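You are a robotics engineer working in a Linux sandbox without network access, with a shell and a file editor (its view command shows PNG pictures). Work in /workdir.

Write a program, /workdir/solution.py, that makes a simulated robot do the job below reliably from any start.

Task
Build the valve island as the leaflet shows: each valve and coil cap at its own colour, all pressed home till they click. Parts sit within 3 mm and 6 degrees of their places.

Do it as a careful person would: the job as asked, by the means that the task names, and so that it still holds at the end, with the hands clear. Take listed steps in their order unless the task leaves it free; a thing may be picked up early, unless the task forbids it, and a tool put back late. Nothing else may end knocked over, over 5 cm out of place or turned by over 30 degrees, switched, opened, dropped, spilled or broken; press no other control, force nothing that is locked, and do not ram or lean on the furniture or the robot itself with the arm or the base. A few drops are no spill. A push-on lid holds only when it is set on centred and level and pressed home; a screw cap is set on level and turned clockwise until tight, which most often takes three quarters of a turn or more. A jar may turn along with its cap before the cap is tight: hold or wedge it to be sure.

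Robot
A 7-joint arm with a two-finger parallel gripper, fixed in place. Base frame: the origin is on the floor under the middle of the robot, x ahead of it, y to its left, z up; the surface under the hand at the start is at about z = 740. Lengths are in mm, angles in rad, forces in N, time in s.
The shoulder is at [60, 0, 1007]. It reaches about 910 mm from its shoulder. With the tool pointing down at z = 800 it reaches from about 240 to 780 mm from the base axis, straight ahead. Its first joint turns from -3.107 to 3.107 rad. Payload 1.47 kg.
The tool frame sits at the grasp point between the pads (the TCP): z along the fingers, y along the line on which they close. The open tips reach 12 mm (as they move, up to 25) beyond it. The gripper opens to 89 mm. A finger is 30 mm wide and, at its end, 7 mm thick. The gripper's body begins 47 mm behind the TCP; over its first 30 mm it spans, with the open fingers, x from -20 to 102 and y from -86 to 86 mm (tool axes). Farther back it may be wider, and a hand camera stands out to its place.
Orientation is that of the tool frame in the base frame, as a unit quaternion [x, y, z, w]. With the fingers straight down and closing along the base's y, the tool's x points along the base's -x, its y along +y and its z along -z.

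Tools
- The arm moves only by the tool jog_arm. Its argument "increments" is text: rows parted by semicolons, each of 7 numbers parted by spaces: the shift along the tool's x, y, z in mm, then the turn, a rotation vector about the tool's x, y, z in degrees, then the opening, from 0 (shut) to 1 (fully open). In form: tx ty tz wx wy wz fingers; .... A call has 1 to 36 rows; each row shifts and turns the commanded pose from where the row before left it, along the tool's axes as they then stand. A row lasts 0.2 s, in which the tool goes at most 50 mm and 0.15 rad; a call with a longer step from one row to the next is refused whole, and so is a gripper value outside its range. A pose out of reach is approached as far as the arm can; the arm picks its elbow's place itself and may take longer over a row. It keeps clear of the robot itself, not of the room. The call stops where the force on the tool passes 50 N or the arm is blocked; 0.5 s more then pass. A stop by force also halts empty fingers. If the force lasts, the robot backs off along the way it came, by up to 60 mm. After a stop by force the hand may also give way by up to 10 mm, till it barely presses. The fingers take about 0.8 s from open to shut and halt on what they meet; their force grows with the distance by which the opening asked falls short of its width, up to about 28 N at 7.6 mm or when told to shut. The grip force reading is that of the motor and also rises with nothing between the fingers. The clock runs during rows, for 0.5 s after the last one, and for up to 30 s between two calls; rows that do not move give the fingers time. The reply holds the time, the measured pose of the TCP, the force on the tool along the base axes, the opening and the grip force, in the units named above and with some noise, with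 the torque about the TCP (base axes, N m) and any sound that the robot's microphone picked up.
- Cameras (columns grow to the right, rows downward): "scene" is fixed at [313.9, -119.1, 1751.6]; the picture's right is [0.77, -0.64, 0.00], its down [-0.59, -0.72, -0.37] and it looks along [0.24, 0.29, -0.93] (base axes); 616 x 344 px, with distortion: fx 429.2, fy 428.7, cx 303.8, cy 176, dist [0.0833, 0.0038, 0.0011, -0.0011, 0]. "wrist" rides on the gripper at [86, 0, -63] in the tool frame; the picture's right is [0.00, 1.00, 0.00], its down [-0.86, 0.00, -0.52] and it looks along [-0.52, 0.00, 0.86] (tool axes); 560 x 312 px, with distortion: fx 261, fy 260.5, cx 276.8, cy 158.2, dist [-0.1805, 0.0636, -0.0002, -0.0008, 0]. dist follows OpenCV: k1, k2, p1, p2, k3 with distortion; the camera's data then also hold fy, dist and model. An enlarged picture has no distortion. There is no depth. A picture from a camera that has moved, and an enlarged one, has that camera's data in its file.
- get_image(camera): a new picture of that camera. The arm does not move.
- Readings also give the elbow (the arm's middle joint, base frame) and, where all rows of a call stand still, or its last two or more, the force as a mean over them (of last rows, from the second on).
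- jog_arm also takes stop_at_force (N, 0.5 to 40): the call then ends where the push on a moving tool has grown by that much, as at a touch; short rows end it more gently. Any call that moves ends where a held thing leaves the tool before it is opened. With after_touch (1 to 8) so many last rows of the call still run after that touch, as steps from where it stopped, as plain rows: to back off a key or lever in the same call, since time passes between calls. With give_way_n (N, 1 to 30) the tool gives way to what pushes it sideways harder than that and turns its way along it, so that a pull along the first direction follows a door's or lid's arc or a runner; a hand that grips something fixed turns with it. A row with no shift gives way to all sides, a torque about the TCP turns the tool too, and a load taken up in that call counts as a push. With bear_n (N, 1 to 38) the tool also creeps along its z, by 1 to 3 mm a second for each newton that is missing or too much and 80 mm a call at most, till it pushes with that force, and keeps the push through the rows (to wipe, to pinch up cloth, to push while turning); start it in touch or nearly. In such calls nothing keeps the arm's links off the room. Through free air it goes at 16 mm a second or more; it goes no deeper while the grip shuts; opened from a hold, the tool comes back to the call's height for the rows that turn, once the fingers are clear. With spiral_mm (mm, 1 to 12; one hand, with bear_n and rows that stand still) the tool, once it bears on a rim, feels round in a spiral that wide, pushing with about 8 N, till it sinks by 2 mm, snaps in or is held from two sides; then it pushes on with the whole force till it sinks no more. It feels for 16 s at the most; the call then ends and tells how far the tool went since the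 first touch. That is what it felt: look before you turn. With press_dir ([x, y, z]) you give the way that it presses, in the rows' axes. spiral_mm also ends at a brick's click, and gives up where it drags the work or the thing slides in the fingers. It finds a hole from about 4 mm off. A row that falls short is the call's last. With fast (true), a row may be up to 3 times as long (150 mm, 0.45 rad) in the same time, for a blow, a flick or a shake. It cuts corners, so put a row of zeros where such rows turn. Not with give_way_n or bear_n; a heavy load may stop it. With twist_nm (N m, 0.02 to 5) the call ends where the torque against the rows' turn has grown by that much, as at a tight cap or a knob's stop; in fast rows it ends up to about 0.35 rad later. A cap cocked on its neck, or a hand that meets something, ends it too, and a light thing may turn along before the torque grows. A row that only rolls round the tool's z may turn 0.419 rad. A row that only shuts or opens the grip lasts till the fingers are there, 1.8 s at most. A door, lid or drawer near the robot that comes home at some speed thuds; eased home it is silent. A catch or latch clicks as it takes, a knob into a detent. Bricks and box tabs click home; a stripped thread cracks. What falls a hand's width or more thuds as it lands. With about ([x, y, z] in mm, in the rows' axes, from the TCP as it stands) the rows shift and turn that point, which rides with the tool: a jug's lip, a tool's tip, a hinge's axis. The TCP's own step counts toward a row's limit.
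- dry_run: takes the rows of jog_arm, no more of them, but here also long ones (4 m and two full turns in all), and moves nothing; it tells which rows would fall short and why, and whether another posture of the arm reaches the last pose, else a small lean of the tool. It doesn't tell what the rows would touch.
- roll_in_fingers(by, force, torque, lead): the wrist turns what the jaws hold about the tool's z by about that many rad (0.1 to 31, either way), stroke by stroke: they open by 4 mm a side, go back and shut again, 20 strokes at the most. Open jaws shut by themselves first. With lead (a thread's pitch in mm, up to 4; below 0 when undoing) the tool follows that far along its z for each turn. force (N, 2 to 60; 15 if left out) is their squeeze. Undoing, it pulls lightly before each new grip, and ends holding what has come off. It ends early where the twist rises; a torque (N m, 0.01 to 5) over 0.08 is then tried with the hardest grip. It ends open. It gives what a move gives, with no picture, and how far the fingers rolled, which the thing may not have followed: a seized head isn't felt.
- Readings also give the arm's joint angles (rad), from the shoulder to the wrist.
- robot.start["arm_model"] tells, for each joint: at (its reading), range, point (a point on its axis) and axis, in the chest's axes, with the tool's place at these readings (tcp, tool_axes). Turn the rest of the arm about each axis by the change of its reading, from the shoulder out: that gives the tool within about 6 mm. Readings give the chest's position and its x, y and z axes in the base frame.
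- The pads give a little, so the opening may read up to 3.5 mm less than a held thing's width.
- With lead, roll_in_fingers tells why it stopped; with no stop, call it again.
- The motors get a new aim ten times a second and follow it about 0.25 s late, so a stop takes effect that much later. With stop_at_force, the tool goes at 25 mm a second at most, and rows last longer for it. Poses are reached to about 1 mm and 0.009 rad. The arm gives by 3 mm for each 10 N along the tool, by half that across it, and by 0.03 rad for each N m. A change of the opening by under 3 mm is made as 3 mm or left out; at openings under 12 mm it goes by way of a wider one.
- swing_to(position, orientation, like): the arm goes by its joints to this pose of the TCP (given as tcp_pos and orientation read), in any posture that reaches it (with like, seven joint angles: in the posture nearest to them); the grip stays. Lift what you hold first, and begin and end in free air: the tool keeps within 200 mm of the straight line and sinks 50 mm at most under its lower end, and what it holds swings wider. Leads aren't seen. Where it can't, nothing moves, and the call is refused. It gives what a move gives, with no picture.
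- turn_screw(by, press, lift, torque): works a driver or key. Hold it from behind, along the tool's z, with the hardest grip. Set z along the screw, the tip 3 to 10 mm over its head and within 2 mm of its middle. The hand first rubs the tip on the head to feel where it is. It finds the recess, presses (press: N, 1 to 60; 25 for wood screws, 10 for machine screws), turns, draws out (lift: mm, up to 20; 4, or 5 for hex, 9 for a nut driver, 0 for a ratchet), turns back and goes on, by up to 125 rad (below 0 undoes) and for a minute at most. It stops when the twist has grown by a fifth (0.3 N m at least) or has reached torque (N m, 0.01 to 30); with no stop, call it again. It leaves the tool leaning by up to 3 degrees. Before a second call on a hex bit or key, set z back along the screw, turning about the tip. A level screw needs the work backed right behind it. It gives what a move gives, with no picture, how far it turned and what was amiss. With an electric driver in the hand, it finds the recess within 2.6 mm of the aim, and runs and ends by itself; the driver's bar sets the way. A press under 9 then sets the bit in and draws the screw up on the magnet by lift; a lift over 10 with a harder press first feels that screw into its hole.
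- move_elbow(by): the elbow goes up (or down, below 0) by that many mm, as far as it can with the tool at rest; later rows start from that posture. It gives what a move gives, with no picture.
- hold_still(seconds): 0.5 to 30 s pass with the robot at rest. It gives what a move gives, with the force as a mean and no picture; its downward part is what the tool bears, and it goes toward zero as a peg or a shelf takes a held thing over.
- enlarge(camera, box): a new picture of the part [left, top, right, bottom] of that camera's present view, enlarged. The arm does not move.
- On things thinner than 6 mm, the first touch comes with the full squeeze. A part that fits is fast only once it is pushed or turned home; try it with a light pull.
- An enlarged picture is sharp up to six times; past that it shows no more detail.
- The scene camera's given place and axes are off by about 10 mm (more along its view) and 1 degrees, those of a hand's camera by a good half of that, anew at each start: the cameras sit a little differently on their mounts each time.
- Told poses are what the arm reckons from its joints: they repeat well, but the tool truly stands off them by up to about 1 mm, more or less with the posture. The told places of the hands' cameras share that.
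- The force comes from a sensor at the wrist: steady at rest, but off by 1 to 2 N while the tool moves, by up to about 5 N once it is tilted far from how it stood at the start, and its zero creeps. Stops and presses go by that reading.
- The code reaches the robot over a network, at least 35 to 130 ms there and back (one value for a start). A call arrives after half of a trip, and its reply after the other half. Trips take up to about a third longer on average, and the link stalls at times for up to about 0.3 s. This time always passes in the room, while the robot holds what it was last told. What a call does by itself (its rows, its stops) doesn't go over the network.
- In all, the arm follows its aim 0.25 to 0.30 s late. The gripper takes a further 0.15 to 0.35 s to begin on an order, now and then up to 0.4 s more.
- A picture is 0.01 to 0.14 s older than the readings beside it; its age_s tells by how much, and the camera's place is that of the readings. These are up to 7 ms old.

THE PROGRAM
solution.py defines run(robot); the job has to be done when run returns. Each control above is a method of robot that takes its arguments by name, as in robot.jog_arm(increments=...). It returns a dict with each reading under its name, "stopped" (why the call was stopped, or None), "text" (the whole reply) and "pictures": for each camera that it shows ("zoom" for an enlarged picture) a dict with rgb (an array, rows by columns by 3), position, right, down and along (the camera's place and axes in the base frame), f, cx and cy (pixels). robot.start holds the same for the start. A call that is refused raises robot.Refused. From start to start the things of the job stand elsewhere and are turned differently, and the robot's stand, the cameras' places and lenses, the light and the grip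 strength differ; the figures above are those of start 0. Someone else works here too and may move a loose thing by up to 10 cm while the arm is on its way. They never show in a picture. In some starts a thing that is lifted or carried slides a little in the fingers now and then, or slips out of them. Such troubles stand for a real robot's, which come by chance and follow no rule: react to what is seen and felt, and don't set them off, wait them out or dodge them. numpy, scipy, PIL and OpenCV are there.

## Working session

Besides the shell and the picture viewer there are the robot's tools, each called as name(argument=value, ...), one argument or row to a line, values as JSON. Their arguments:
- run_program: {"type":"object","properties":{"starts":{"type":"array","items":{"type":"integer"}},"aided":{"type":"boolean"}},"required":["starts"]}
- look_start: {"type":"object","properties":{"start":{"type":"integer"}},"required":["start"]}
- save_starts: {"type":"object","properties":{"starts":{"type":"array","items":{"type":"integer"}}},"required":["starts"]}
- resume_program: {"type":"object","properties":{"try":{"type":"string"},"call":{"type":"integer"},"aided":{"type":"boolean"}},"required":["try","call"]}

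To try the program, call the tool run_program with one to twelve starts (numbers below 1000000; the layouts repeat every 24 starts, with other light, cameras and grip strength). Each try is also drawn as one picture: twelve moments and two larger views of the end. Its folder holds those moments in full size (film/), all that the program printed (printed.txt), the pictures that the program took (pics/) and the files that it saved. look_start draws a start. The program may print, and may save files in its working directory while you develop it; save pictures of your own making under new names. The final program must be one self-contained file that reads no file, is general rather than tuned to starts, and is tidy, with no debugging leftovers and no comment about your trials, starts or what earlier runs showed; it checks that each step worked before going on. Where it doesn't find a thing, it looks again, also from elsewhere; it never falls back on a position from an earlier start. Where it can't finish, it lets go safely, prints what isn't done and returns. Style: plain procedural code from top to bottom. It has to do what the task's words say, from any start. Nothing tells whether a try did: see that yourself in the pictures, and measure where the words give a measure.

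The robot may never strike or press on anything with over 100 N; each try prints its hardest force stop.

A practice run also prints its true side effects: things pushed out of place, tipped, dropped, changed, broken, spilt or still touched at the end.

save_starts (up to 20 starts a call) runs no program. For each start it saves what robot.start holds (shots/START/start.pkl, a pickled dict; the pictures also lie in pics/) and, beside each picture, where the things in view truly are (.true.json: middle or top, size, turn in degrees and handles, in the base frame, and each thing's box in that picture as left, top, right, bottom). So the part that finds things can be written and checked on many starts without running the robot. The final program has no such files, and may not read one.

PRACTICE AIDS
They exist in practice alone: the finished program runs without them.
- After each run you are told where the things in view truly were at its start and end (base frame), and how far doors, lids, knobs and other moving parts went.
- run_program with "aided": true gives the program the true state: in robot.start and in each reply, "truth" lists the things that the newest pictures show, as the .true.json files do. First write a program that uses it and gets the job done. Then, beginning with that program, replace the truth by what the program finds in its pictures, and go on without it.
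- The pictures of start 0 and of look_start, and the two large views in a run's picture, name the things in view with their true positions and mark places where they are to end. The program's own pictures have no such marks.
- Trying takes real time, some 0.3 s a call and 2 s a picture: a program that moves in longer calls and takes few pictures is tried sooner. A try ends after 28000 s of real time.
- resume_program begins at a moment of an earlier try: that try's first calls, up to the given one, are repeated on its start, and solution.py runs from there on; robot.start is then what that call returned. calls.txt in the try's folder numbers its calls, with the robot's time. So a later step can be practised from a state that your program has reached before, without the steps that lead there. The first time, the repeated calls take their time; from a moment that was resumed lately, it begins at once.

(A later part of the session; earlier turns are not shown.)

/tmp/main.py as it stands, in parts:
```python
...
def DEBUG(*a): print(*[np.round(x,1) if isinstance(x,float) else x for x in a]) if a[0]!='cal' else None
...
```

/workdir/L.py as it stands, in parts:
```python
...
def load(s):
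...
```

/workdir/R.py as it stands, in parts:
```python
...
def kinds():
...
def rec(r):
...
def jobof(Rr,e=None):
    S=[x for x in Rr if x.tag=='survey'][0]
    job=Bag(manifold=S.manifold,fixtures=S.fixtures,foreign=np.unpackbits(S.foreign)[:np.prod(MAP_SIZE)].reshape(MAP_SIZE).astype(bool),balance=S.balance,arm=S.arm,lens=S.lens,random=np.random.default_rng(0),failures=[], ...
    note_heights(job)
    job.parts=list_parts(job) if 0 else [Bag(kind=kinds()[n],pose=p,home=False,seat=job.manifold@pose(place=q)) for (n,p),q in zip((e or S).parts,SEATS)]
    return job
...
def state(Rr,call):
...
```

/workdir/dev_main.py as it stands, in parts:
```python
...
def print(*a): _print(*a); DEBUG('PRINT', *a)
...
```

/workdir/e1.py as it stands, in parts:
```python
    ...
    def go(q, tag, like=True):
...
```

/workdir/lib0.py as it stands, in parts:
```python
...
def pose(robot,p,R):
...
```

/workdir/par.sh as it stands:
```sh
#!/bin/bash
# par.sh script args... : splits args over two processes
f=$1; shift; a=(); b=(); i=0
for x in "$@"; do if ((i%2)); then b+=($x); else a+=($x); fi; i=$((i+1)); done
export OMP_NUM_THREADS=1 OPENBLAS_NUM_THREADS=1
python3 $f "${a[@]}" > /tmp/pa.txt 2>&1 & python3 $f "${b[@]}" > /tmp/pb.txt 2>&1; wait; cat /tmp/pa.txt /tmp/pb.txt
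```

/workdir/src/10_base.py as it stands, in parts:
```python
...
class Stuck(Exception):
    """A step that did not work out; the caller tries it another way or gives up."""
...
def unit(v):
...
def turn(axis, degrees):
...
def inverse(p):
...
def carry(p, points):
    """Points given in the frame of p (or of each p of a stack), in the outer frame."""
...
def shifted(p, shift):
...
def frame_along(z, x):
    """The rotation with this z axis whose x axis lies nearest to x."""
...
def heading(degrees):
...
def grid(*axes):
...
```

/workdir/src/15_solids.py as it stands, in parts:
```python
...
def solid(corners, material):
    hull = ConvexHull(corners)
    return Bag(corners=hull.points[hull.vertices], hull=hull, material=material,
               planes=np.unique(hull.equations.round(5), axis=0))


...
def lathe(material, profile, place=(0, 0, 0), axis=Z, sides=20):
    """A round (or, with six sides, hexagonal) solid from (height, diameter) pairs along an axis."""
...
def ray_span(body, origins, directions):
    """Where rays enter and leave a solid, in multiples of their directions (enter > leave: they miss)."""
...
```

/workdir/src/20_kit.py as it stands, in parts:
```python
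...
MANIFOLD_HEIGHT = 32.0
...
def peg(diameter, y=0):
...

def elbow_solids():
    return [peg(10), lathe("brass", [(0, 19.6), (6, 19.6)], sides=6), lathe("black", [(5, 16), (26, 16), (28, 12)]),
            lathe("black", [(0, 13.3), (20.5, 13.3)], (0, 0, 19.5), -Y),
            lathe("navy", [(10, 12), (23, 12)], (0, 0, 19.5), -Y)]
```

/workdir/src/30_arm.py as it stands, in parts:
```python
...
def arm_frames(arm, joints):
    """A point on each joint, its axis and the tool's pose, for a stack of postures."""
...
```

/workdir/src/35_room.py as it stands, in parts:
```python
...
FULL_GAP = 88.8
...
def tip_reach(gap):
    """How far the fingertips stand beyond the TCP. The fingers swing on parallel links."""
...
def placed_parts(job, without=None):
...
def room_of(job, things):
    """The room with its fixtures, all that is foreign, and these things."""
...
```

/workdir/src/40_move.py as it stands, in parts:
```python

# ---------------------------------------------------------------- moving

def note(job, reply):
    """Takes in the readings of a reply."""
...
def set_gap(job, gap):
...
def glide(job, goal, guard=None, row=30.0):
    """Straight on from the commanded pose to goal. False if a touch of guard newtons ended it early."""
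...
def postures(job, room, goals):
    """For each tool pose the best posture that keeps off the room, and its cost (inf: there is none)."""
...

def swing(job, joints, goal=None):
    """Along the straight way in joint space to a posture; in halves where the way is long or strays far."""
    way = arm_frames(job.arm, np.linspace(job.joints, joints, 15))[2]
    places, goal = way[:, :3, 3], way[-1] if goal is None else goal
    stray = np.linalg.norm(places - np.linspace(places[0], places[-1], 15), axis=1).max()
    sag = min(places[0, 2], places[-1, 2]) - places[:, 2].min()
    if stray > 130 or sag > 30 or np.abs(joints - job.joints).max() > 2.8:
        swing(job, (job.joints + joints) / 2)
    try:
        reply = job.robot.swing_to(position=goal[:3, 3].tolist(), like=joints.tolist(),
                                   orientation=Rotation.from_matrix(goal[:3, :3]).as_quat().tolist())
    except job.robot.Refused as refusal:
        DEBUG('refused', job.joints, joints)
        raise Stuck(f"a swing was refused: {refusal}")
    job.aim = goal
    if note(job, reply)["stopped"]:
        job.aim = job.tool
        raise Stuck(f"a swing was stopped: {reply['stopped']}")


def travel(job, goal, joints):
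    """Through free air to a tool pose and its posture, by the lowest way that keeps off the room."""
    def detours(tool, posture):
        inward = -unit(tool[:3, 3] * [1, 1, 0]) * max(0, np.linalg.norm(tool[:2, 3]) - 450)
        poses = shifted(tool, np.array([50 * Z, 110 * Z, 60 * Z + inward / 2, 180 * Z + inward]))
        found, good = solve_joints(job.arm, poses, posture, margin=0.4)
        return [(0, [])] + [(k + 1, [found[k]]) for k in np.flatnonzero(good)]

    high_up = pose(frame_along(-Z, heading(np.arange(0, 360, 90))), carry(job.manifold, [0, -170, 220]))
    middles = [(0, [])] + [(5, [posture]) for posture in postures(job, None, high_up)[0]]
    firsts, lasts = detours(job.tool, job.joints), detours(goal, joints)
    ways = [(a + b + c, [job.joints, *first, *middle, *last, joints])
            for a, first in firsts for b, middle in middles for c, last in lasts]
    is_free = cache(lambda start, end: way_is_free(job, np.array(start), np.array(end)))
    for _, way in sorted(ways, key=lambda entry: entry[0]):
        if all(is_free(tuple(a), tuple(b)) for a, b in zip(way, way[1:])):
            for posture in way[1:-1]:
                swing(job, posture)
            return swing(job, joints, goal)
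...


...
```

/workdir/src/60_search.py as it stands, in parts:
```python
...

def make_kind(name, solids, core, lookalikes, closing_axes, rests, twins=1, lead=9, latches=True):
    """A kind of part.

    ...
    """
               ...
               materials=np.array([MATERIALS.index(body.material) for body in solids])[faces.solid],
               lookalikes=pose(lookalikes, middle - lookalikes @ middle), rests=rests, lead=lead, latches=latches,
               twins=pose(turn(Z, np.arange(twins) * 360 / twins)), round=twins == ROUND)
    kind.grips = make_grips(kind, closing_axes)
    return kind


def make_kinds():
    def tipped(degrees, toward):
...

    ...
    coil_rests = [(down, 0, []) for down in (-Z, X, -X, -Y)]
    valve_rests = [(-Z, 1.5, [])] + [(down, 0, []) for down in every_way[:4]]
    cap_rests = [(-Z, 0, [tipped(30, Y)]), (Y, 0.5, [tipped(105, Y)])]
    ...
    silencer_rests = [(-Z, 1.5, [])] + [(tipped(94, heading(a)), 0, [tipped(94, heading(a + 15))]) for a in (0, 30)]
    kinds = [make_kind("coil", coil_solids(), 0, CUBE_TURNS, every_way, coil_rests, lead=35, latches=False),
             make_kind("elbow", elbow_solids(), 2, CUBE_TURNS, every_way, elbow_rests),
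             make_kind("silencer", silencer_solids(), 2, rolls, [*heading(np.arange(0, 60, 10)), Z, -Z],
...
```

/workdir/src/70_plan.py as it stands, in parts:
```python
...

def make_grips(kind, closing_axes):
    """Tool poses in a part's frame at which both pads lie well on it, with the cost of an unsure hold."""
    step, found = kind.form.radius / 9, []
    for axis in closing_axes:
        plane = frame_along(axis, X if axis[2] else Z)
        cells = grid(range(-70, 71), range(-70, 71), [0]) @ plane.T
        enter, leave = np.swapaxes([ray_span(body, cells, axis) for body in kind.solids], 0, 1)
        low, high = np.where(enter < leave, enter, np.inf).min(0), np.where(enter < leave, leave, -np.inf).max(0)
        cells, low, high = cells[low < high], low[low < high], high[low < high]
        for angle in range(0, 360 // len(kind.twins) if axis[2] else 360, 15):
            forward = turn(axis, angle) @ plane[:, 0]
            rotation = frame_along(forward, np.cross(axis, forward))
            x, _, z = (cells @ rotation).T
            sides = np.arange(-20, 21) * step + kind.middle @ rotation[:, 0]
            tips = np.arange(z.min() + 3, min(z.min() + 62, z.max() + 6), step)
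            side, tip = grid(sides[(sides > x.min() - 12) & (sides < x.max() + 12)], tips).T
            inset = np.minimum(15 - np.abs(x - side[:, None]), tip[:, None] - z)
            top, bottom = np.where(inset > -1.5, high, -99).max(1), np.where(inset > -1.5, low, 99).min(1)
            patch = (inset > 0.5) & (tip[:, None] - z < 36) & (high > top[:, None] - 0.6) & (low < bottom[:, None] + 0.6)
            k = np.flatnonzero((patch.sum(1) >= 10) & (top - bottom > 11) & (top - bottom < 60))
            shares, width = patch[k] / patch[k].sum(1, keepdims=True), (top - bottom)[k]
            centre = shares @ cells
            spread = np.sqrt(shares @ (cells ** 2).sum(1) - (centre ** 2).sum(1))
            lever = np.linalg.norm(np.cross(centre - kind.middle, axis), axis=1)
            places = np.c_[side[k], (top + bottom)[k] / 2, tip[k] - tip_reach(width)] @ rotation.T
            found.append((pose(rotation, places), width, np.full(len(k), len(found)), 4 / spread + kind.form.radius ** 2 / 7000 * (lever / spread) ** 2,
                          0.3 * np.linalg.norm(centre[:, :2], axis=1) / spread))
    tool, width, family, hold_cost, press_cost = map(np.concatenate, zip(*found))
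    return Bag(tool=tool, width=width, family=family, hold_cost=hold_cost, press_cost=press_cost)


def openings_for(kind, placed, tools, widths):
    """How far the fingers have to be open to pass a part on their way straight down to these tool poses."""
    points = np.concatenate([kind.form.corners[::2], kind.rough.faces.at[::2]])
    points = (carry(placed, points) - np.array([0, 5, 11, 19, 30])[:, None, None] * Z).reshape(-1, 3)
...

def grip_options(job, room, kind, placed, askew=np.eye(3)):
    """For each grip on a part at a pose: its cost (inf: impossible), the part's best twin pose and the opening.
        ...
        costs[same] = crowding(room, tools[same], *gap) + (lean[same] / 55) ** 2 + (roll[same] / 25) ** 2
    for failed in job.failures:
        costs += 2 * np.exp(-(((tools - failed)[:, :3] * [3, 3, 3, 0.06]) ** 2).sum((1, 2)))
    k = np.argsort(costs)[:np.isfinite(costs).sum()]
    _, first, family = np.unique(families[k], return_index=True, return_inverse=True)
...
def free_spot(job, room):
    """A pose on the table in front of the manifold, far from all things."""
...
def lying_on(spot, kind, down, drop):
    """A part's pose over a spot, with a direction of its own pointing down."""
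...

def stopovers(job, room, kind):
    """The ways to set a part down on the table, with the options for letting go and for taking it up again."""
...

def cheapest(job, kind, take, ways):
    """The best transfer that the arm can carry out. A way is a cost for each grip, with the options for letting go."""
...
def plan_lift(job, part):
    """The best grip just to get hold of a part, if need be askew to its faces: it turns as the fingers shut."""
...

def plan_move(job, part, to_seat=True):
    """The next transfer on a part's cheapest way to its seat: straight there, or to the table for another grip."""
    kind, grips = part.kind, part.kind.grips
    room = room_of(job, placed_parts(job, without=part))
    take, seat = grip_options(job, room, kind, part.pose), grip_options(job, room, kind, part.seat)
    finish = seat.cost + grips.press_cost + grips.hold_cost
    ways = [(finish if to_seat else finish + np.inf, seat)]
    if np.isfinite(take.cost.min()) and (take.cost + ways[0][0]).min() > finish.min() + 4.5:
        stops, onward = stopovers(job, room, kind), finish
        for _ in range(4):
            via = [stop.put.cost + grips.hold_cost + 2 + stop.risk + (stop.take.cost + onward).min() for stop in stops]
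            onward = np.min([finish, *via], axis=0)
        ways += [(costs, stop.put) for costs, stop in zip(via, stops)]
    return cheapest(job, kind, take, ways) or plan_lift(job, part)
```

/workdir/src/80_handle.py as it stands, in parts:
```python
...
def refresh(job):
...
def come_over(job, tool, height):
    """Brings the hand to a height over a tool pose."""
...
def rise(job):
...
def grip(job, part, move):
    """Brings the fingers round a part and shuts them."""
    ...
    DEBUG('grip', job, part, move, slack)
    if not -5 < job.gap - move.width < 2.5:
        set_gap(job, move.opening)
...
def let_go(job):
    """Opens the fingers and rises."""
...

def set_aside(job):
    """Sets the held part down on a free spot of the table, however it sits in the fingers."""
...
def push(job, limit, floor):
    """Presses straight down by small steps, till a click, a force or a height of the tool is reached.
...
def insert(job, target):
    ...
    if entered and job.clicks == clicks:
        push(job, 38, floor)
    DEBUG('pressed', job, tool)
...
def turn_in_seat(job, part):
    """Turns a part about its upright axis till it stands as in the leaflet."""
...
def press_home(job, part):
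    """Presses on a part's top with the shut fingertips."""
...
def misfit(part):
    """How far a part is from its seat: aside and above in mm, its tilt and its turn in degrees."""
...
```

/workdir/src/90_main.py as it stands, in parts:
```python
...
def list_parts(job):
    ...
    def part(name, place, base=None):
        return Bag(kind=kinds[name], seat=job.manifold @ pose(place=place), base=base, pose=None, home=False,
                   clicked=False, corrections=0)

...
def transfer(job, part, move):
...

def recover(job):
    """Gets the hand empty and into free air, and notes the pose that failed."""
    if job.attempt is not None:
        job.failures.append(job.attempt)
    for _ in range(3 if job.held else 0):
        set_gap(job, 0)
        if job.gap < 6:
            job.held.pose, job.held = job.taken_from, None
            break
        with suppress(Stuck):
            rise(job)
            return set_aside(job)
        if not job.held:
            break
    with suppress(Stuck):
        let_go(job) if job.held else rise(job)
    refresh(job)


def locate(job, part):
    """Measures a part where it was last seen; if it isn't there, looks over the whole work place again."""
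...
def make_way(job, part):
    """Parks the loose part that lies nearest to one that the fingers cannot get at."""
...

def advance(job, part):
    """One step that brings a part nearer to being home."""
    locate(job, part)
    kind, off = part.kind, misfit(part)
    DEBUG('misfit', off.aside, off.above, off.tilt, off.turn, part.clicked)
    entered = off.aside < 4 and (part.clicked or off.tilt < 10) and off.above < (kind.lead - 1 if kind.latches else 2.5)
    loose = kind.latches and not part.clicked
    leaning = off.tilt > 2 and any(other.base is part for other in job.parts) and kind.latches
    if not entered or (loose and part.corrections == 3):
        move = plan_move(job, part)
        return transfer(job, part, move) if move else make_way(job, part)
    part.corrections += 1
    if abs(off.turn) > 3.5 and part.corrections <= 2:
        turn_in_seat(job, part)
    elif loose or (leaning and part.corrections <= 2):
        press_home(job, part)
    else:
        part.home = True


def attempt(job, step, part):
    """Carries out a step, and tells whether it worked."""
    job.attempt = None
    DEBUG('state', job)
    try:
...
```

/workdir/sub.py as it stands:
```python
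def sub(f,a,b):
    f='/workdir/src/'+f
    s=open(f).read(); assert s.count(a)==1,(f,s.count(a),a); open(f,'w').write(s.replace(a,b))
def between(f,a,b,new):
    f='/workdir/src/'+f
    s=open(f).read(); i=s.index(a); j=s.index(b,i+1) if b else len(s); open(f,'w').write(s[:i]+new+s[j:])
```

```bash
cd /workdir && cp -r src src_ctx5 && cat > t.py <<'E'
from sub import *
# grips
between('70_plan.py','def make_grips','def openings_for','''def make_grips(kind, closing_axes):
    """Tool poses in a part's frame at which both pads lie well on it, with the cost of an unsure hold."""
    step, found = kind.form.radius / 9, []
    for axis in closing_axes:
        plane = frame_along(axis, X if axis[2] else Z)
        cells = grid(range(-70, 71), range(-70, 71), [0]) @ plane.T
        enter, leave = np.swapaxes([ray_span(body, cells, axis) for body in kind.solids if not body.springy], 0, 1)
        low, high = np.where(enter < leave, enter, np.inf).min(0), np.where(enter < leave, leave, -np.inf).max(0)
        cells, low, high = cells[low < high], low[low < high], high[low < high]
        for angle in range(0, 360 // len(kind.twins) if axis[2] else 360, 15):
            forward = turn(axis, angle) @ plane[:, 0]
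            rotation = frame_along(forward, np.cross(axis, forward))
            x, _, z = (cells @ rotation).T
            sides = np.arange(-20, 21) * step + kind.middle @ rotation[:, 0]
            tips = np.arange(z.min() + 3, min(z.min() + 62, z.max() + 6), step)
            side, tip = grid(sides[(sides > x.min() - 12) & (sides < x.max() + 12)], tips).T
            inset = np.minimum(15 - np.abs(x - side[:, None]), tip[:, None] - z)
            top, bottom = np.where(inset > -1.5, high, -99).max(1), np.where(inset > -1.5, low, 99).min(1)
            widest = (high > top[:, None] - 0.6) & (low < bottom[:, None] + 0.6)
            patch = widest & (inset > 0.5) & (tip[:, None] - z < 36)
            k = np.flatnonzero((patch.sum(1) >= 16) & (top - bottom > 11) & (top - bottom < 60))
            shares, width = patch[k] / patch[k].sum(1, keepdims=True), (top - bottom)[k]
            centre, bite = shares @ cells, (shares * inset[k]).sum(1)
            spread = np.sqrt(shares @ (cells ** 2).sum(1) - (centre ** 2).sum(1))
            lever = np.linalg.norm(np.cross(centre - kind.middle, axis), axis=1)
            hold = 4 / spread + (kind.form.radius * lever / spread) ** 2 / 7000 + 0.6 * np.maximum(0, 4.5 - bite)
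            press = 0.3 * np.linalg.norm(centre[:, :2], axis=1) / spread
            places = np.c_[side[k], (top + bottom)[k] / 2, tip[k] - tip_reach(width)] @ rotation.T
            found.append((pose(rotation, places), width, np.full(len(k), len(found)), hold, press))
    tool, width, family, hold_cost, press_cost = map(np.concatenate, zip(*found))
    return Bag(tool=tool, width=width, family=family, hold_cost=hold_cost, press_cost=press_cost)


''')
sub('15_solids.py','material=material,\n               planes','material=material, springy=False,\n               planes')
between('20_kit.py','def elbow_solids',None,'''def elbow_solids():
    collet = lathe("navy", [(10, 12), (23, 12)], (0, 0, 19.5), -Y)
    collet.springy = True
    return [peg(10), lathe("brass", [(0, 19.6), (6, 19.6)], sides=6), lathe("black", [(5, 16), (26, 16), (28, 12)]),
            lathe("black", [(0, 13.3), (20.2, 13.3)], (0, 0, 19.5), -Y), collet]
''')
between('60_search.py','    valve_rests =','    kinds = [make','''    valve_rests = [(-Z, 3, [])] + [(down, 0, []) for down in every_way[:4]]
    cap_rests = [(-Z, 0, [tipped(30, Y)]), (Y, 0.5, [tipped(105, Y)])]
    elbow_rests = [(-Z, 5, [])] + [
        (tipped(94, unit(side - 0.1 * Y)), 0, [tipped(120, side), tipped(115, Y), tipped(93, unit(side + 1.5 * Y))])
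        for side in (X, -X)]
    silencer_rests = [(-Z, 4, [])] + [(tipped(94, heading(a)), 0, [tipped(94, heading(a + 15))]) for a in (0, 30)]
''')
E
python3 t.py; cat plan_test.py; cat > t.py <<'E'
from R import *
np.set_printoptions(suppress=True,precision=1,linewidth=200)
for n in ('coil','elbow','silencer','red cap','red valve'):
    g=kinds()[n].grips; print(n,len(g.width),np.unique(g.width.round()),g.hold_cost.min().round(2))
job=state(rec('029_start0'),709)
for i in (12,14,8,4,0):
    part=job.parts[i]; k=part.kind; room=room_of(job,[(p.kind.solids,p.seat) for p in job.parts[:i]])
    seat=grip_options(job,room,k,part.seat); fin=seat.cost+k.grips.press_cost+k.grips.hold_cost
    fam=k.grips.family; print(k.name)
    seen=set()
    for j in np.argsort(fin):
        T=seat.pose[j]@k.grips.tool[j]; key=(round(np.degrees(np.arccos(-T[2,2].clip(-1,1)))/5),round(k.grips.width[j]/5))
        if np.isfinite(fin[j]) and key not in seen: seen.add(key); print('  lean',key[0]*5,'w%.1f'%k.grips.width[j],'fin %.1f hold %.1f'%(fin[j],k.grips.hold_cost[j]),carry(k.grips.tool[j],Z*tip_reach(k.grips.width[j])))
E
python3 t.py
```

```text
from L import *
K=make_kinds()
def seats(): return [(x,0,0) for x in STATIONS.values()]+[(x,10,28) for x in STATIONS.values()]+[(-112,0,0),(108,-17,0),(108,17,0)]+[(x,10,55) for x in STATIONS.values()]
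def setup(s):
    job,D=load(s); F=pickle.load(open(f'fits/{s}.pkl','rb'))
    job.fixtures,job.foreign=F['fixtures'],F['foreign']; job.failures=[]; note_heights(job)
    job.parts=[Bag(kind=K[p.name],pose=p.pose,seat=job.manifold@pose(place=q)) for p,q in zip(F['parts'],seats())]
    for p,f in zip(job.parts,F['parts']):
        if 'cap' in p.kind.name:
            z=Z if f.truth['tilt']==0 else (-Z if f.truth['tilt']==180 else p.pose[:3,2]); R=frame_along(z,np.cross(Z,z)+1e-6*X); p.pose=pose(R,np.array(f.truth['centre'])-R@[0,0,7])
    return job
def lean(T): return round(float(np.degrees(np.arccos(-T[2,2].clip(-1,1)))))
if __name__=='__main__':
  for s in map(int,sys.argv[1:]):
    job=setup(s); out=[]; t0=time.time(); order=[0,1,2,3,4,5,6,7,11,12,13,14,10,9,8]
    island=room_of(job,[(p.kind.solids,p.seat) for p in job.parts]); table=room_of(job,[]); todo=[]
    for i in order[1:]:
        p=job.parts[i]
        if (np.abs(carry(inverse(job.manifold), p.pose[:3, 3])[:2]) < (230, 140)).all():
            now,later=((grip_options(job,room,p.kind,p.pose).cost+p.kind.grips.hold_cost).min() for room in (table,island))
            if later>min(now+1.5,5): todo.append((i,False))
    for i,seat in todo+[(i,True) for i in order]:
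        p=job.parts[i]; txt=('' if seat else 'PARK')+p.kind.name.split()[-1][:3]+':'
        for n in range(5 if seat else 1):
            refresh(job); m=plan_move(job,p,seat)
            if m is None: txt+=f'NONE!![#{i}]'; break
            txt+=(f'{m.cost:.0f}' if n==0 else '')+f'({"xyz"[np.abs(m.grip[:3,1]).argmax()]}{lean(m.start@m.grip)}/'
            if m.target is None:
                txt+='LIFT)'; sp=free_spot(job,job.room); T=pose(frame_along(-Z,X),sp[:3,3])@inverse(m.grip); T[:2,3]=sp[:2,3]
            else:
                T=m.target; txt+=f'{lean(T@m.grip)})'
                if m.way==0: break
            down=-T[2,:3]; r=max(p.kind.rests,key=lambda r:max((inverse(t)[:3,:3]@unit(r[0]))@down for t in p.kind.twins))
            d=max((inverse(t)[:3,:3]@unit(r[0]) for t in p.kind.twins),key=lambda d:d@down)
            R=Rotation.align_vectors([-Z],[T[:3,:3]@d])[0].as_matrix()@T[:3,:3]
            p.pose=pose(R,np.r_[T[:2,3],job.manifold[2,3]-32+(p.kind.hull@d).max()]); txt+='>'+str(round(np.degrees(np.arccos(R[2,2].clip(-1,1)))))
        if seat: p.pose=p.seat
        if any(w in txt for w in ('NONE','LIFT','PARK','elb')) or txt.count('>')>1: out.append(txt)
    print(s,' '.join(out),f'{time.time()-t0:.0f}s',flush=True)
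coil 26287 [24. 26. 28.] 0.36
elbow 17519 [13. 14. 16. 17. 28. 37.] 0.53
silencer 13387 [13. 14. 15. 17. 36.] 1.44
red cap 10043 [14. 19.] 0.69
red valve 13422 [24. 28. 37. 40. 45. 54.] 0.31
silencer
  lean 0 w15.0 fin 2.0 hold 1.5 [-0.   4.2  1.2]
  lean 15 w14.1 fin 2.5 hold 2.4 [-0.9  4.8 10.7]
  lean 30 w14.2 fin 3.0 hold 2.6 [ 0.1 -0.4 11.7]
  lean 45 w15.0 fin 3.9 hold 3.0 [-0.  -9.1 13.3]
  lean 60 w13.9 fin 4.1 hold 2.7 [-2.3 13.  23.2]
elbow
  lean 0 w28.3 fin 1.1 hold 1.0 [ 0.  -6.1  7.2]
  lean 15 w28.3 fin 1.1 hold 1.0 [ 9.5 -6.1 10.6]
  lean 30 w28.3 fin 1.3 hold 1.0 [ 9.3 -6.1 15.7]
  lean 45 w28.3 fin 1.7 hold 1.0 [11.4 -6.1 19.5]
  lean 45 w16.4 fin 2.0 hold 1.0 [ 0.1 -0.  12.9]
  lean 30 w16.1 fin 2.1 hold 1.7 [-0.  -4.4 13.9]
  lean 60 w28.3 fin 2.3 hold 1.0 [ 8.6 -6.1 23.3]
  lean 15 w13.8 fin 3.0 hold 1.9 [ -0.  -20.   12.3]
  lean 60 w16.1 fin 3.1 hold 1.6 [-0.   5.  22.5]
  lean 0 w13.2 fin 7.0 hold 5.1 [ -0.  -28.    9.7]
green cap
  lean 0 w19.0 fin 1.4 hold 1.4 [-0.  -0.   3.2]
  lean 15 w19.0 fin 1.7 hold 1.2 [-0.  -8.8  4.3]
  lean 30 w19.0 fin 2.2 hold 1.5 [-0.  -8.7  7.6]
  lean 45 w19.0 fin 2.8 hold 1.7 [ -0.  -10.8  11. ]
  lean 60 w19.0 fin 3.3 hold 1.7 [-0.  12.3 13.5]
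coil
  lean 0 w24.0 fin 0.4 hold 0.4 [-0.  -0.   4.1]
  lean 15 w24.0 fin 0.5 hold 0.5 [-0.  -4.1  8.2]
  lean 30 w24.0 fin 0.9 hold 0.5 [-0.   6.5 12.5]
  lean 45 w24.0 fin 1.3 hold 0.5 [ 0.   9.6 14.8]
  lean 60 w24.0 fin 1.8 hold 0.5 [ 0.  12.9 18. ]
  lean 0 w28.1 fin 2.7 hold 2.1 [18.9 -0.1 12.2]
  lean 30 w28.1 fin 3.0 hold 2.2 [21.1 -0.1 19.8]
  lean 15 w28.0 fin 3.6 hold 3.1 [-5.2 -0.  21.9]
  lean 60 w28.1 fin 4.6 hold 2.7 [-6.  -0.1 19.6]
  lean 45 w28.1 fin 4.6 hold 3.2 [-2.7 -0.1 23.4]
green valve
  lean 0 w23.8 fin 0.4 hold 0.4 [-0.  -0.   5.2]
  lean 0 w53.7 fin 0.5 hold 0.4 [ 0.  -0.1  4.2]
  lean 15 w23.8 fin 0.6 hold 0.4 [-0.  -6.3  8.1]
  lean 15 w53.7 fin 0.6 hold 0.5 [ 6.  -0.1  9.3]
  lean 30 w23.8 fin 0.8 hold 0.5 [-0.  -6.4 12.2]
  lean 30 w53.7 fin 0.9 hold 0.6 [-6.6 -0.  11.8]
  lean 45 w23.8 fin 1.3 hold 0.5 [ 0.  12.4 14.5]
  lean 45 w53.7 fin 1.3 hold 0.6 [12.1 -0.1 14.8]
  lean 60 w53.7 fin 1.9 hold 0.6 [11.8 -0.  17.8]
  lean 60 w23.8 fin 2.0 hold 0.4 [-0.  12.8 17.2]
```

```bash
cd /workdir && cat > t1.py <<'E'
from sub import *
between('70_plan.py','            widest =','            spread =','''            sag = np.maximum(top[:, None] - high, low - bottom[:, None])
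            under = (sag < 1.5) & (inset > 0.5) & (tip[:, None] - z < 36)
            patch = under & (sag < 0.6)
            k = np.flatnonzero((patch.sum(1) >= 10) & (under.sum(1) >= 25) & (top - bottom > 11) & (top - bottom < 60))
            shares, width = patch[k] / patch[k].sum(1, keepdims=True), (top - bottom)[k]
            centre, bite = shares @ cells, (under * inset)[k].sum(1) / under[k].sum(1)
''')
E
python3 t1.py; python3 t.py
```

```text
coil 24345 [24. 26. 28.] 0.36
elbow 17973 [13. 14. 16. 17. 20. 28. 29. 37.] 0.52
silencer 15527 [13. 14. 15. 16. 17. 36.] 1.44
red cap 10171 [14. 19.] 0.69
red valve 11590 [24. 28. 37. 40. 54.] 0.31
silencer
  lean 0 w14.1 fin 1.8 hold 1.7 [-1.4  8.2 11.5]
  lean 15 w14.4 fin 1.8 hold 1.8 [-0.4  2.3  9.3]
  lean 30 w14.2 fin 2.1 hold 1.8 [ 0.4 -2.1 12.7]
  lean 45 w14.1 fin 2.6 hold 1.9 [ 4.7 -3.9 19.2]
  lean 60 w13.9 fin 3.1 hold 1.7 [-2.  11.3 24.3]
elbow
  lean 0 w28.3 fin 1.1 hold 1.0 [-5.1 -6.1  7.2]
  lean 15 w28.3 fin 1.1 hold 1.0 [ 4.6 -6.1  9.3]
  lean 30 w28.3 fin 1.3 hold 1.0 [11.5 -6.1 17. ]
  lean 30 w16.1 fin 1.6 hold 1.1 [-0.  -5.3 10.4]
  lean 45 w28.3 fin 1.7 hold 1.0 [15.  -6.1 15.9]
  lean 45 w16.4 fin 2.0 hold 1.0 [ 0.1 -0.  12.9]
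  lean 60 w28.3 fin 2.3 hold 1.0 [13.  -6.1 20.7]
  lean 60 w16.1 fin 2.8 hold 1.4 [-0.   5.  22.5]
  lean 15 w13.8 fin 3.0 hold 1.9 [ -0.  -20.   12.3]
  lean 0 w13.2 fin 6.9 hold 5.3 [ -0.  -25.5  19.9]
green cap
  lean 0 w19.0 fin 1.3 hold 1.3 [-0.  -5.2  3.2]
  lean 15 w19.0 fin 1.7 hold 1.4 [-0.  -8.5  5.6]
  lean 30 w19.0 fin 2.0 hold 1.3 [-0.  -8.7  7.6]
  lean 45 w19.0 fin 2.6 hold 1.5 [ -0.  -10.8  11. ]
  lean 60 w19.0 fin 3.0 hold 1.4 [-0.  12.3 13.5]
coil
  lean 0 w24.0 fin 0.4 hold 0.4 [-0.  -0.   4.1]
  lean 15 w24.0 fin 0.5 hold 0.5 [-0.  -4.1  8.2]
  lean 30 w24.0 fin 0.9 hold 0.5 [-0.   6.5 12.5]
  lean 45 w24.0 fin 1.3 hold 0.5 [ 0.   9.6 14.8]
  lean 60 w24.0 fin 1.8 hold 0.5 [ 0.  12.9 18. ]
  lean 0 w28.1 fin 2.7 hold 2.1 [18.9 -0.1 12.2]
  lean 30 w28.1 fin 3.0 hold 2.2 [21.1 -0.1 19.8]
  lean 15 w28.0 fin 3.6 hold 3.1 [-5.2 -0.  21.9]
  lean 60 w28.1 fin 4.6 hold 2.7 [-7.3 -0.1 17.2]
  lean 45 w28.1 fin 4.6 hold 3.2 [-0.8 -0.1 25.3]
green valve
  lean 0 w23.8 fin 0.4 hold 0.4 [-0.  -0.   5.2]
  lean 0 w53.7 fin 0.5 hold 0.4 [ 0.  -0.1  4.2]
  lean 15 w23.8 fin 0.6 hold 0.4 [-0.  -6.3  8.1]
  lean 15 w53.7 fin 0.6 hold 0.5 [ 6.  -0.1  9.3]
  lean 30 w23.8 fin 0.8 hold 0.5 [-0.   6.8 11.4]
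  lean 30 w53.7 fin 0.9 hold 0.6 [-6.6 -0.  11.8]
  lean 45 w23.8 fin 1.3 hold 0.5 [ 0.  12.4 14.5]
  lean 45 w53.7 fin 1.3 hold 0.6 [12.1 -0.1 14.8]
  lean 60 w53.7 fin 1.9 hold 0.6 [11.8 -0.  17.8]
  lean 60 w23.8 fin 2.0 hold 0.4 [-0.  12.8 17.2]
```

```bash
cd /workdir && python3 - <<'E'
import json,glob
f=glob.glob('shots/4/pics/*scene*.true.json')[0]
D=json.load(open(f)); D=D['things'] if isinstance(D,dict) else D
for t in D: print({k:v for k,v in t.items() if k not in('box',)})
E
```

```text
{'name': 'solenoid coil', 'centre': [131.0, -617.0, 762.0], 'size': [24.0, 28.0, 26.0], 'yaw': 180.0, 'tilt': 0, 'foot_top_z': [749.0, 775.0]}
{'name': 'solenoid coil', 'centre': [-14.0, -637.0, 753.0], 'size': [24.0, 28.0, 26.0], 'yaw': -96.0, 'tilt': 0, 'foot_top_z': [740.0, 766.0]}
{'name': 'solenoid coil', 'centre': [210.0, -683.0, 753.0], 'size': [24.0, 28.0, 26.0], 'yaw': 123.0, 'tilt': 0, 'foot_top_z': [740.0, 766.0]}
{'name': 'solenoid coil', 'centre': [36.0, -768.0, 753.0], 'size': [24.0, 28.0, 26.0], 'yaw': 49.0, 'tilt': 0, 'foot_top_z': [740.0, 766.0]}
{'name': 'green valve', 'centre': [583.0, -362.0, 756.0], 'size': [24.0, 54.0, 72.0], 'yaw': 84.0, 'tilt': 99, 'foot_top_z': [735.0, 778.0]}
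{'name': 'green coil cap', 'centre': [145.0, -555.0, 756.0], 'size': [19.0, 19.0, 14.0], 'yaw': 180.0, 'tilt': 0, 'foot_top_z': [749.0, 763.0]}
{'name': 'blue valve', 'centre': [484.0, -426.0, 758.0], 'size': [24.0, 54.0, 72.0], 'yaw': 174.0, 'tilt': 85, 'foot_top_z': [739.0, 777.0]}
{'name': 'blue coil cap', 'centre': [95.0, -555.0, 756.0], 'size': [19.0, 19.0, 14.0], 'yaw': 180.0, 'tilt': 0, 'foot_top_z': [749.0, 763.0]}
{'name': 'red valve', 'centre': [644.0, -500.0, 763.0], 'size': [24.0, 54.0, 72.0], 'yaw': -6.0, 'tilt': 74, 'foot_top_z': [738.0, 789.0]}
{'name': 'red coil cap', 'centre': [-9.0, -417.0, 747.0], 'size': [19.0, 19.0, 14.0], 'yaw': -3.0, 'tilt': 0, 'foot_top_z': [740.0, 754.0]}
{'name': 'yellow valve', 'centre': [526.0, -568.0, 761.0], 'size': [24.0, 54.0, 72.0], 'yaw': 132.0, 'tilt': 90, 'foot_top_z': [749.0, 773.0]}
{'name': 'yellow coil cap', 'centre': [108.0, -454.0, 749.0], 'size': [19.0, 19.0, 14.0], 'yaw': 0.0, 'tilt': 85, 'foot_top_z': [736.0, 762.0]}
{'name': 'bronze silencer', 'centre': [372.0, -497.0, 747.0], 'size': [17.0, 15.0, 36.0], 'yaw': 92.0, 'tilt': 94, 'foot_top_z': [739.0, 756.0]}
{'name': 'bronze silencer', 'centre': [58.0, -594.0, 756.0], 'size': [17.0, 15.0, 36.0], 'yaw': 104.0, 'tilt': 94, 'foot_top_z': [748.0, 765.0]}
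{'name': 'inlet elbow', 'centre': [339.0, -468.0, 758.0], 'size': [19.0, 27.0, 37.0], 'yaw': -122.0, 'tilt': 180, 'foot_top_z': [740.0, 777.0]}
```

```bash
cd /workdir && cat > t1.py <<'E'
from sub import *
between('40_move.py','def swing','def travel','''def follow(job, poses):
    """Jogs slowly through tool poses, in place of a swing that the arm has refused."""
    for goal in poses:
        if not glide(job, goal, guard=15) or np.linalg.norm(job.tool[:3, 3] - goal[:3, 3]) > 8:
            raise Stuck("the arm cannot get there")


def swing(job, joints, goal=None):
    """Along the straight way in joint space to a posture; in halves where the way is long or strays far."""
    way = arm_frames(job.arm, np.linspace(job.joints, joints, 15))[2]
    places, goal = way[:, :3, 3], way[-1] if goal is None else goal
    stray = np.linalg.norm(places - np.linspace(places[0], places[-1], 15), axis=1).max()
    sag = min(places[0, 2], places[-1, 2]) - places[:, 2].min()
    if stray > 130 or sag > 30 or np.abs(joints - job.joints).max() > 2.8:
        swing(job, (job.joints + joints) / 2)
        way = arm_frames(job.arm, np.linspace(job.joints, joints, 15))[2]
    try:
        reply = job.robot.swing_to(position=goal[:3, 3].tolist(), like=joints.tolist(),
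                                   orientation=Rotation.from_matrix(goal[:3, :3]).as_quat().tolist())
    except job.robot.Refused as refusal:
        DEBUG('refused', job.joints, joints)
        if job.held is None:
            raise Stuck(f"a swing was refused: {refusal}")
        return follow(job, [*way[2:-1:2], goal])
    job.aim = goal
    if note(job, reply)["stopped"]:
        job.aim = job.tool
        raise Stuck(f"a swing was stopped: {reply['stopped']}")


''')
between('70_plan.py','def stopovers','def cheapest','''def stopovers(job, room, part):
    """The ways to set a part down on the table, with the options for letting go and for taking it up again."""
    kind, stops = part.kind, []
    for spot in free_spot(job, room) @ pose(turn(Z, np.arange(0, 360, 90))):
        for down, risk, releases in kind.rests:
            lying = lying_on(spot, kind, down, 0)
            take = grip_options(job, room, kind, lying)
            risk += 3 * sum(np.abs(earlier - lying)[:3, :3].max() < 0.1 for earlier in part.stops)
            stops.append(Bag(put=take, take=take, risk=risk, lying=lying))
            for tilted in releases:
                put = grip_options(job, room, kind, lying_on(spot, kind, tilted, 2.5))
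                stops.append(Bag(put=put, take=take, risk=risk + 0.7, lying=lying))
    return stops


''')
between('70_plan.py','def plan_move',None,'''def plan_move(job, part, to_seat=True):
    """The next transfer on a part's cheapest way to its seat: straight there, or to the table for another grip.

    A stopover that the part has had before counts as risky, so that it is not set down the same way for ever.
    """
    kind, grips = part.kind, part.kind.grips
    room = room_of(job, placed_parts(job, without=part))
    take, seat = grip_options(job, room, kind, part.pose), grip_options(job, room, kind, part.seat)
    finish = seat.cost + grips.press_cost + grips.hold_cost
    ways = [(finish if to_seat else finish + np.inf, seat)]
    if np.isfinite(take.cost.min()) and (take.cost + ways[0][0]).min() > finish.min() + 4.5:
        stops, onward = stopovers(job, room, part), finish
        for _ in range(4):
            via = [stop.put.cost + grips.hold_cost + 2 + stop.risk + (stop.take.cost + onward).min() for stop in stops]
            onward = np.min([finish, *via], axis=0)
        ways += [(costs, stop.put) for costs, stop in zip(via, stops)]
    move = cheapest(job, kind, take, ways)
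    if move and move.way:
        part.stops.append(stops[move.way - 1].lying)
    return move or plan_lift(job, part)
''')
sub('80_handle.py','if not -5 < job.gap - move.width < 2.5:','if not -4 < job.gap - move.width < (6 if move.target is None else 2.8):')
between('80_handle.py','def set_aside','# ------','''def lower_and_leave(job):
    """Lowers the held part till it touches something, and lets go."""
    glide(job, shifted(job.aim, (job.manifold[2, 3] - MANIFOLD_HEIGHT + 8 - job.aim[2, 3]) * Z), guard=3, row=4)
    job.release_gap = min(FULL_GAP, job.gap + 25)
    let_go(job)


def set_aside(job):
    """Sets the held part down on a free spot of the table, however it sits in the fingers."""
    spot = free_spot(job, job.room)[:3, 3]
    goals = pose(frame_along(-Z, heading(np.arange(0, 360, 45))), spot + Z * tip_reach(job.gap))
    job.attempt = goals[(postures(job, job.room, goals)[1] + failure_costs(job, goals)).argmin()]
    come_over(job, job.attempt, 70)
    lower_and_leave(job)


def put_back(job):
    come_over(job, job.taken_from @ inverse(job.in_hand), 30)
    glide(job, shifted(job.aim, -32 * Z), guard=3, row=2)
    let_go(job)


''')
sub('70_plan.py','''    for failed in job.failures:
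        costs += 2 * np.exp(-(((tools - failed)[:, :3] * [3, 3, 3, 0.06]) ** 2).sum((1, 2)))
''','''    costs += failure_costs(job, tools)
''')
sub('70_plan.py','def grip_options','''def failure_costs(job, tools):
    """The cost of tool poses for being like those at which something went wrong."""
    return sum(2 * np.exp(-(((tools - failed)[:, :3] * [3, 3, 3, 0.06]) ** 2).sum((1, 2))) for failed in job.failures)


def grip_options''')
sub('80_handle.py','        push(job, 38, floor)','        push(job, 38 if kind.latches else 12, floor)')
between('90_main.py','def recover','def locate','''def recover(job):
    """Gets the hand empty and into free air, and notes the poses that failed."""
    for way_down in (set_aside, set_aside, put_back, lower_and_leave):
        job.failures += [] if job.attempt is None else [job.attempt]
        job.attempt = None
        if job.held:
            set_gap(job, 0)
            if job.gap < 6:
                job.held.pose, job.held = job.taken_from, None
        with suppress(Stuck):
            rise(job)
        if job.held is None:
            break
        with suppress(Stuck):
            way_down(job)
    refresh(job)


''')
between('90_main.py','def advance','def attempt','''def advance(job, part):
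    """One step that brings a part nearer to being home."""
    locate(job, part)
    kind, off = part.kind, misfit(part)
    DEBUG('misfit', off.aside, off.above, off.tilt, off.turn, part.clicked)
    upright = part.clicked or (off.tilt < 10 and abs(off.turn) < 31)
    entered = upright and off.aside < 4 and off.above < (kind.lead - 1 if kind.latches else 2.5)
    loose = kind.latches and not part.clicked
    leaning = kind.latches and off.tilt > 2 and any(other.base is part for other in job.parts)
    if not entered or (loose and part.corrections == 3):
        if any(other.base is part and other.home for other in job.parts):
            raise Stuck("it does not look right under its cap")
        move = plan_move(job, part)
        return transfer(job, part, move) if move else make_way(job, part)
    part.corrections += 1
    if abs(off.turn) > 3.5 and not part.clicked and part.corrections <= 2:
        turn_in_seat(job, part)
    elif loose or (leaning and part.corrections <= 2):
        press_home(job, part)
    else:
        part.home = True


''')
sub('90_main.py','clicked=False, corrections=0)','clicked=False, corrections=0, stops=[])')
E
python3 t1.py; sed -i 's/Bag(kind=K\[p.name\],pose=p.pose,/Bag(kind=K[p.name],stops=[],pose=p.pose,/' plan_test.py; sed -i 's/pose=p,home=False,/pose=p,home=False,stops=[],/' R.py; time ./par.sh plan_test.py $(seq 0 23)
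```

```text
0 elb:19(z8/7)>94(y34/60)>0(y0/0) 39s
2 elb:23(z57/34)>94(y34/60)>0(y0/0) 39s
4 elb:18(x16/50)>94(y34/60)>0(y0/0) 40s
6 PARKcap:11(z12/0)>90 elb:19(z16/21)>94(y34/60)>0(y0/0) 55s
8 elb:25(y31/30)>94(y34/60)>0(y0/0) 44s
10 elb:17(z4/7)>94(y34/60)>0(y0/0) 43s
12 PARKelb:1(x18/LIFT)>94 val:2(y51/LIFT)>0(y0/0) elb:13(y34/60)>0(y0/0) 48s
14 elb:18(z10/7)>94(y34/60)>0(y0/0) 42s
16 PARKelb:23(y6/7)>94 elb:13(y34/60)>0(y0/0) 46s
18 elb:19(y25/27)>94(y34/60)>0(y0/0) 30s
20 elb:18(y23/0)>94(z7/7)>94(y34/60)>0(y0/0) 47s
22 elb:21(z39/5)>94(y34/60)>0(y0/0) 42s
1 PARKval:7(z28/15)>90 coi:10(z16/15)>90(y30/60)>0(x0/0) elb:13(y37/60)>0(y0/0) 35s
3 elb:21(z43/10)>94(y34/60)>0(y0/0) 35s
5 elb:18(x46/20)>94(y34/60)>0(y0/0) 38s
7 elb:18(x43/20)>94(y34/60)>0(y0/0) 32s
9 elb:18(y10/7)>94(y34/60)>0(y0/0) 33s
11 coi:1(x45/LIFT)>0(x0/0) elb:19(z3/10)>94(y34/60)>0(y0/0) 32s
13 PARKelb:14(y19/60)>0 coi:4(y58/LIFT)>90(y30/60)>0(x0/0) elb:1(y0/0) 36s
15 elb:25(y16/45)>94(y34/60)>0(y0/0) 39s
17 elb:22(x13/50)>94(y34/60)>0(y0/0) 43s
19 PARKelb:18(z13/10)>94 elb:13(y34/60)>0(y0/0) 36s
21 elb:24(y30/30)>94(z7/7)>94(y34/60)>0(y0/0) 46s
23 cap:16(x15/60)>90(x0/60)>0(x0/0) elb:22(x14/50)>94(y34/60)>0(y0/0) 54s
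real	8m44.228s
user	14m15.325s
sys	1m46.936s
```

```bash
cd /workdir && cat > t1.py <<'E'
from sub import *
between('60_search.py','    elbow_rests =','    silencer_rests','''    elbow_rests = [(-Z, 6, []), (Y, 0.5, [tipped(115, Y)])] + [(tipped(93, x), 0, [tipped(120, x)]) for x in (X, -X)]
''')
sub('60_search.py','every_way, elbow_rests),','every_way, elbow_rests, rocks=True),')
sub('60_search.py','lead=9, latches=True):','lead=9, latches=True, rocks=False):')
sub('60_search.py','lead=lead, latches=latches,','lead=lead,\n               latches=latches, rocks=rocks,')
sub('70_plan.py','def plan_move','''def levelling(part):
    """A part that rocks lies a little askew on its side, and comes level as the fingers shut; this is that turn."""
    across = part.pose[:3, 1]
    slope = np.degrees(np.arcsin(across[2].clip(-1, 1)))
    return turn(np.cross(Z, across), slope) if part.kind.rocks and abs(slope) < 11 else np.eye(3)


def plan_move''')
sub('70_plan.py','''    take, seat = grip_options(job, room, kind, part.pose), grip_options(job, room, kind, part.seat)
''','''    take, seat = grip_options(job, room, kind, part.pose, levelling(part)), grip_options(job, room, kind, part.seat)
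''')
E
python3 t1.py; cat > t.py <<'E'
from R import *
np.set_printoptions(suppress=True,precision=2,linewidth=200)
def lean(T): return round(float(np.degrees(np.arccos(-T[2,2].clip(-1,1)))))
for run,calls in (('029_start0',(842,865,934)),('029_start11',(750,822)),('029_start12',(888,)),('029_start4',(937,))):
  Rr=rec(run)
  for c in calls:
    job=state(Rr,c); job.failures=[]; part=job.parts[14]; part.pose=[e for e in Rr if e.tag=='inspect' and e.call==c][0].pose; refresh(job)
    print(run,c,-part.pose[2,:3],(levelling(part)@part.pose[:3,:3])[2])
    room=room_of(job,placed_parts(job,without=part)); k=part.kind
    take=grip_options(job,room,k,part.pose,levelling(part)); seat=grip_options(job,room,k,part.seat)
    tot=take.cost+seat.cost+k.grips.hold_cost+k.grips.press_cost
    for j in np.argsort(tot)[:2]:
        print('   direct %.1f take %.1f seat %.1f hold %.1f'%(tot[j],take.cost[j],seat.cost[j],k.grips.hold_cost[j]),lean(take.pose[j]@k.grips.tool[j]),lean(seat.pose[j]@k.grips.tool[j]),k.grips.width[j].round(1),carry(k.grips.tool[j],Z*tip_reach(k.grips.width[j])))
    m=plan_move(job,part); print('   plan',m.cost.round(1),m.way,m.grip[:3,1],lean(m.start@m.grip),lean(m.target@m.grip),-m.target[2,:3])
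E
python3 t.py
```

```text
029_start0 842 [ 0.99 -0.11  0.09] [-1.    0.   -0.09]
   direct 5.1 take 1.3 seat 0.8 hold 3.0 50 45 28.3 [-4.83 -6.07 14.11]
   direct 5.1 take 0.7 seat 1.6 hold 2.8 35 60 28.3 [-2.17 -6.07 14.81]
   plan 5.1 0 [0. 1. 0.] 50 45 [-0. -0. -1.]
029_start0 865 [ 0.99 -0.11  0.08] [-1.    0.   -0.09]
   direct 5.0 take 0.8 seat 1.3 hold 2.8 35 60 28.3 [-0.89 -6.07 17.01]
   direct 5.0 take 1.2 seat 0.8 hold 3.0 50 45 28.3 [-4.83 -6.07 14.11]
   plan 5.0 0 [ 0. -1. -0.] 35 60 [-0. -0. -1.]
029_start0 934 [ 1.   -0.03  0.09] [-1.   -0.   -0.09]
   direct 5.2 take 1.4 seat 0.8 hold 3.0 50 45 28.3 [-4.83 -6.07 14.11]
   direct 5.3 take 0.8 seat 1.6 hold 2.8 35 60 28.3 [-2.17 -6.07 14.81]
   plan 5.2 0 [0. 1. 0.] 50 45 [-0. -0. -1.]
029_start11 750 [-0.99 -0.11  0.08] [ 1.    0.   -0.08]
   direct inf take inf seat inf hold 6.6 85 180 17.0 [-0.   15.3   6.75]
   direct inf take inf seat inf hold 5.4 85 180 17.0 [-0.  15.3  9.3]
   plan 13.1 1 [0. 1. 0.] 35 60 [-0. -0. -1.]
029_start11 822 [-0.99 -0.09  0.08] [ 1.   -0.   -0.08]
   direct inf take inf seat inf hold 6.6 85 180 17.0 [-0.   15.3   6.75]
   direct inf take inf seat inf hold 5.4 85 180 17.0 [-0.  15.3  9.3]
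   plan 13.1 1 [0. 1. 0.] 35 60 [-0. -0. -1.]
029_start12 888 [-0.03  1.   -0.01] [ 0.03 -1.    0.01]
   direct 3.4 take 1.4 seat 0.4 hold 1.5 59 30 16.1 [ 0.   -8.8  11.34]
   direct 3.5 take 1.5 seat 0.7 hold 1.1 59 30 16.1 [ 0.   -7.52  9.13]
   plan 3.4 0 [-1.  0. -0.] 59 30 [-0. -0. -1.]
029_start4 937 [ 0.02  1.   -0.07] [-0.02 -1.    0.07]
   direct 3.1 take 1.2 seat 0.7 hold 1.1 56 30 16.1 [ 0.   -7.52  9.13]
   direct 3.2 take 1.3 seat 0.4 hold 1.5 56 30 16.1 [ 0.   -6.59 12.62]
   plan 3.1 0 [-1.  0. -0.] 56 30 [-0. -0. -1.]
```

```bash
cd /workdir && cat > t.py <<'E'
from R import *
np.set_printoptions(suppress=True,precision=2,linewidth=200)
def lean(T): return round(float(np.degrees(np.arccos(-T[2,2].clip(-1,1)))))
Rr=rec('029_start11'); c=750
job=state(Rr,c); job.failures=[]; part=job.parts[14]; part.pose=[e for e in Rr if e.tag=='inspect' and e.call==c][0].pose; refresh(job)
room=room_of(job,placed_parts(job,without=part)); k=part.kind; g=k.grips
take=grip_options(job,room,k,part.pose,levelling(part)); seat=grip_options(job,room,k,part.seat)
finish=seat.cost+g.hold_cost+g.press_cost
for i,s in enumerate(stopovers(job,room,part)):
    t=take.cost+s.put.cost+g.hold_cost; j=t.argmin(); o=(s.take.cost+finish); l=o.argmin()
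    print(i,-s.put.pose[0][2,:3],'there %.1f'%t[j],g.tool[j][:3,1],lean(take.pose[j]@g.tool[j]),lean(s.put.pose[j]@g.tool[j]),'hold %.1f'%g.hold_cost[j],'onward %.1f'%o[l])
z=np.abs(g.tool[:,2,1])>.9
for a in range(0,91,15):
    L=np.array([lean(T) for T in take.pose[z]@g.tool[z]]); m=np.abs(L-a)<7.5
    print(a,(take.cost+g.hold_cost)[z][m].min())
E
python3 t.py
```

```text
0 [-0. -0. -1.] there 4.0 [0. 1. 0.] 35 60 hold 1.8 onward 1.1
1 [-0.  1. -0.] there 9.6 [-0.  0. -1.] 60 30 hold 7.5 onward inf
2 [-0.    0.91  0.42] there 10.8 [-0.  0. -1.] 60 38 hold 7.5 onward inf
3 [ 1.   -0.    0.05] there inf [ 1.  0. -0.] 85 87 hold 6.6 onward inf
4 [ 0.87 -0.    0.5 ] there inf [ 1.  0. -0.] 85 60 hold 6.6 onward inf
5 [-1.   -0.    0.05] there 1.7 [0. 1. 0.] 5 3 hold 1.6 onward inf
6 [-0.87 -0.    0.5 ] there 1.7 [0. 1. 0.] 10 15 hold 1.4 onward inf
7 [-0. -0. -1.] there inf [ 1.  0. -0.] 85 180 hold 6.6 onward 1.1
8 [-0.  1. -0.] there inf [ 1.  0. -0.] 85 90 hold 6.6 onward 3.3
9 [-0.    0.91  0.42] there inf [ 1.  0. -0.] 85 65 hold 6.6 onward 3.3
10 [ 1.   -0.    0.05] there inf [ 1.  0. -0.] 85 87 hold 6.6 onward 4.4
11 [ 0.87 -0.    0.5 ] there inf [ 1.  0. -0.] 85 60 hold 6.6 onward 4.4
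12 [-1.   -0.    0.05] there 1.7 [0. 1. 0.] 5 3 hold 1.6 onward inf
13 [-0.87 -0.    0.5 ] there 1.7 [0. 1. 0.] 10 15 hold 1.4 onward inf
14 [-0. -0. -1.] there 4.0 [0. 1. 0.] 35 60 hold 1.8 onward 1.1
15 [-0.  1. -0.] there 9.6 [-0.  0. -1.] 60 30 hold 7.5 onward 3.7
16 [-0.    0.91  0.42] there 10.8 [-0.  0. -1.] 60 38 hold 7.5 onward 3.7
17 [ 1.   -0.    0.05] there inf [ 1.  0. -0.] 85 87 hold 6.6 onward inf
18 [ 0.87 -0.    0.5 ] there inf [ 1.  0. -0.] 85 60 hold 6.6 onward inf
19 [-1.   -0.    0.05] there 1.7 [-0. -1.  0.] 5 3 hold 1.6 onward inf
20 [-0.87 -0.    0.5 ] there 1.7 [-0. -1.  0.] 10 15 hold 1.4 onward inf
21 [-0. -0. -1.] there 5.1 [ 0. -1. -0.] 50 45 hold 3.0 onward 1.1
22 [-0.  1. -0.] there 9.7 [-0.  0. -1.] 60 30 hold 7.5 onward 3.3
23 [-0.    0.91  0.42] there 10.9 [-0.  0. -1.] 60 38 hold 7.5 onward 3.3
24 [ 1.   -0.    0.05] there inf [ 1.  0. -0.] 85 87 hold 6.6 onward 4.3
25 [ 0.87 -0.    0.5 ] there inf [ 1.  0. -0.] 85 60 hold 6.6 onward 4.3
26 [-1.   -0.    0.05] there 1.7 [0. 1. 0.] 5 3 hold 1.6 onward inf
27 [-0.87 -0.    0.5 ] there 1.8 [0. 1. 0.] 10 15 hold 1.4 onward inf
0 1.673703938189453
15 2.4143761104851835
30 2.988450746627903
45 3.645369381660821
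60 4.088304103928147
75 inf
90 inf
```

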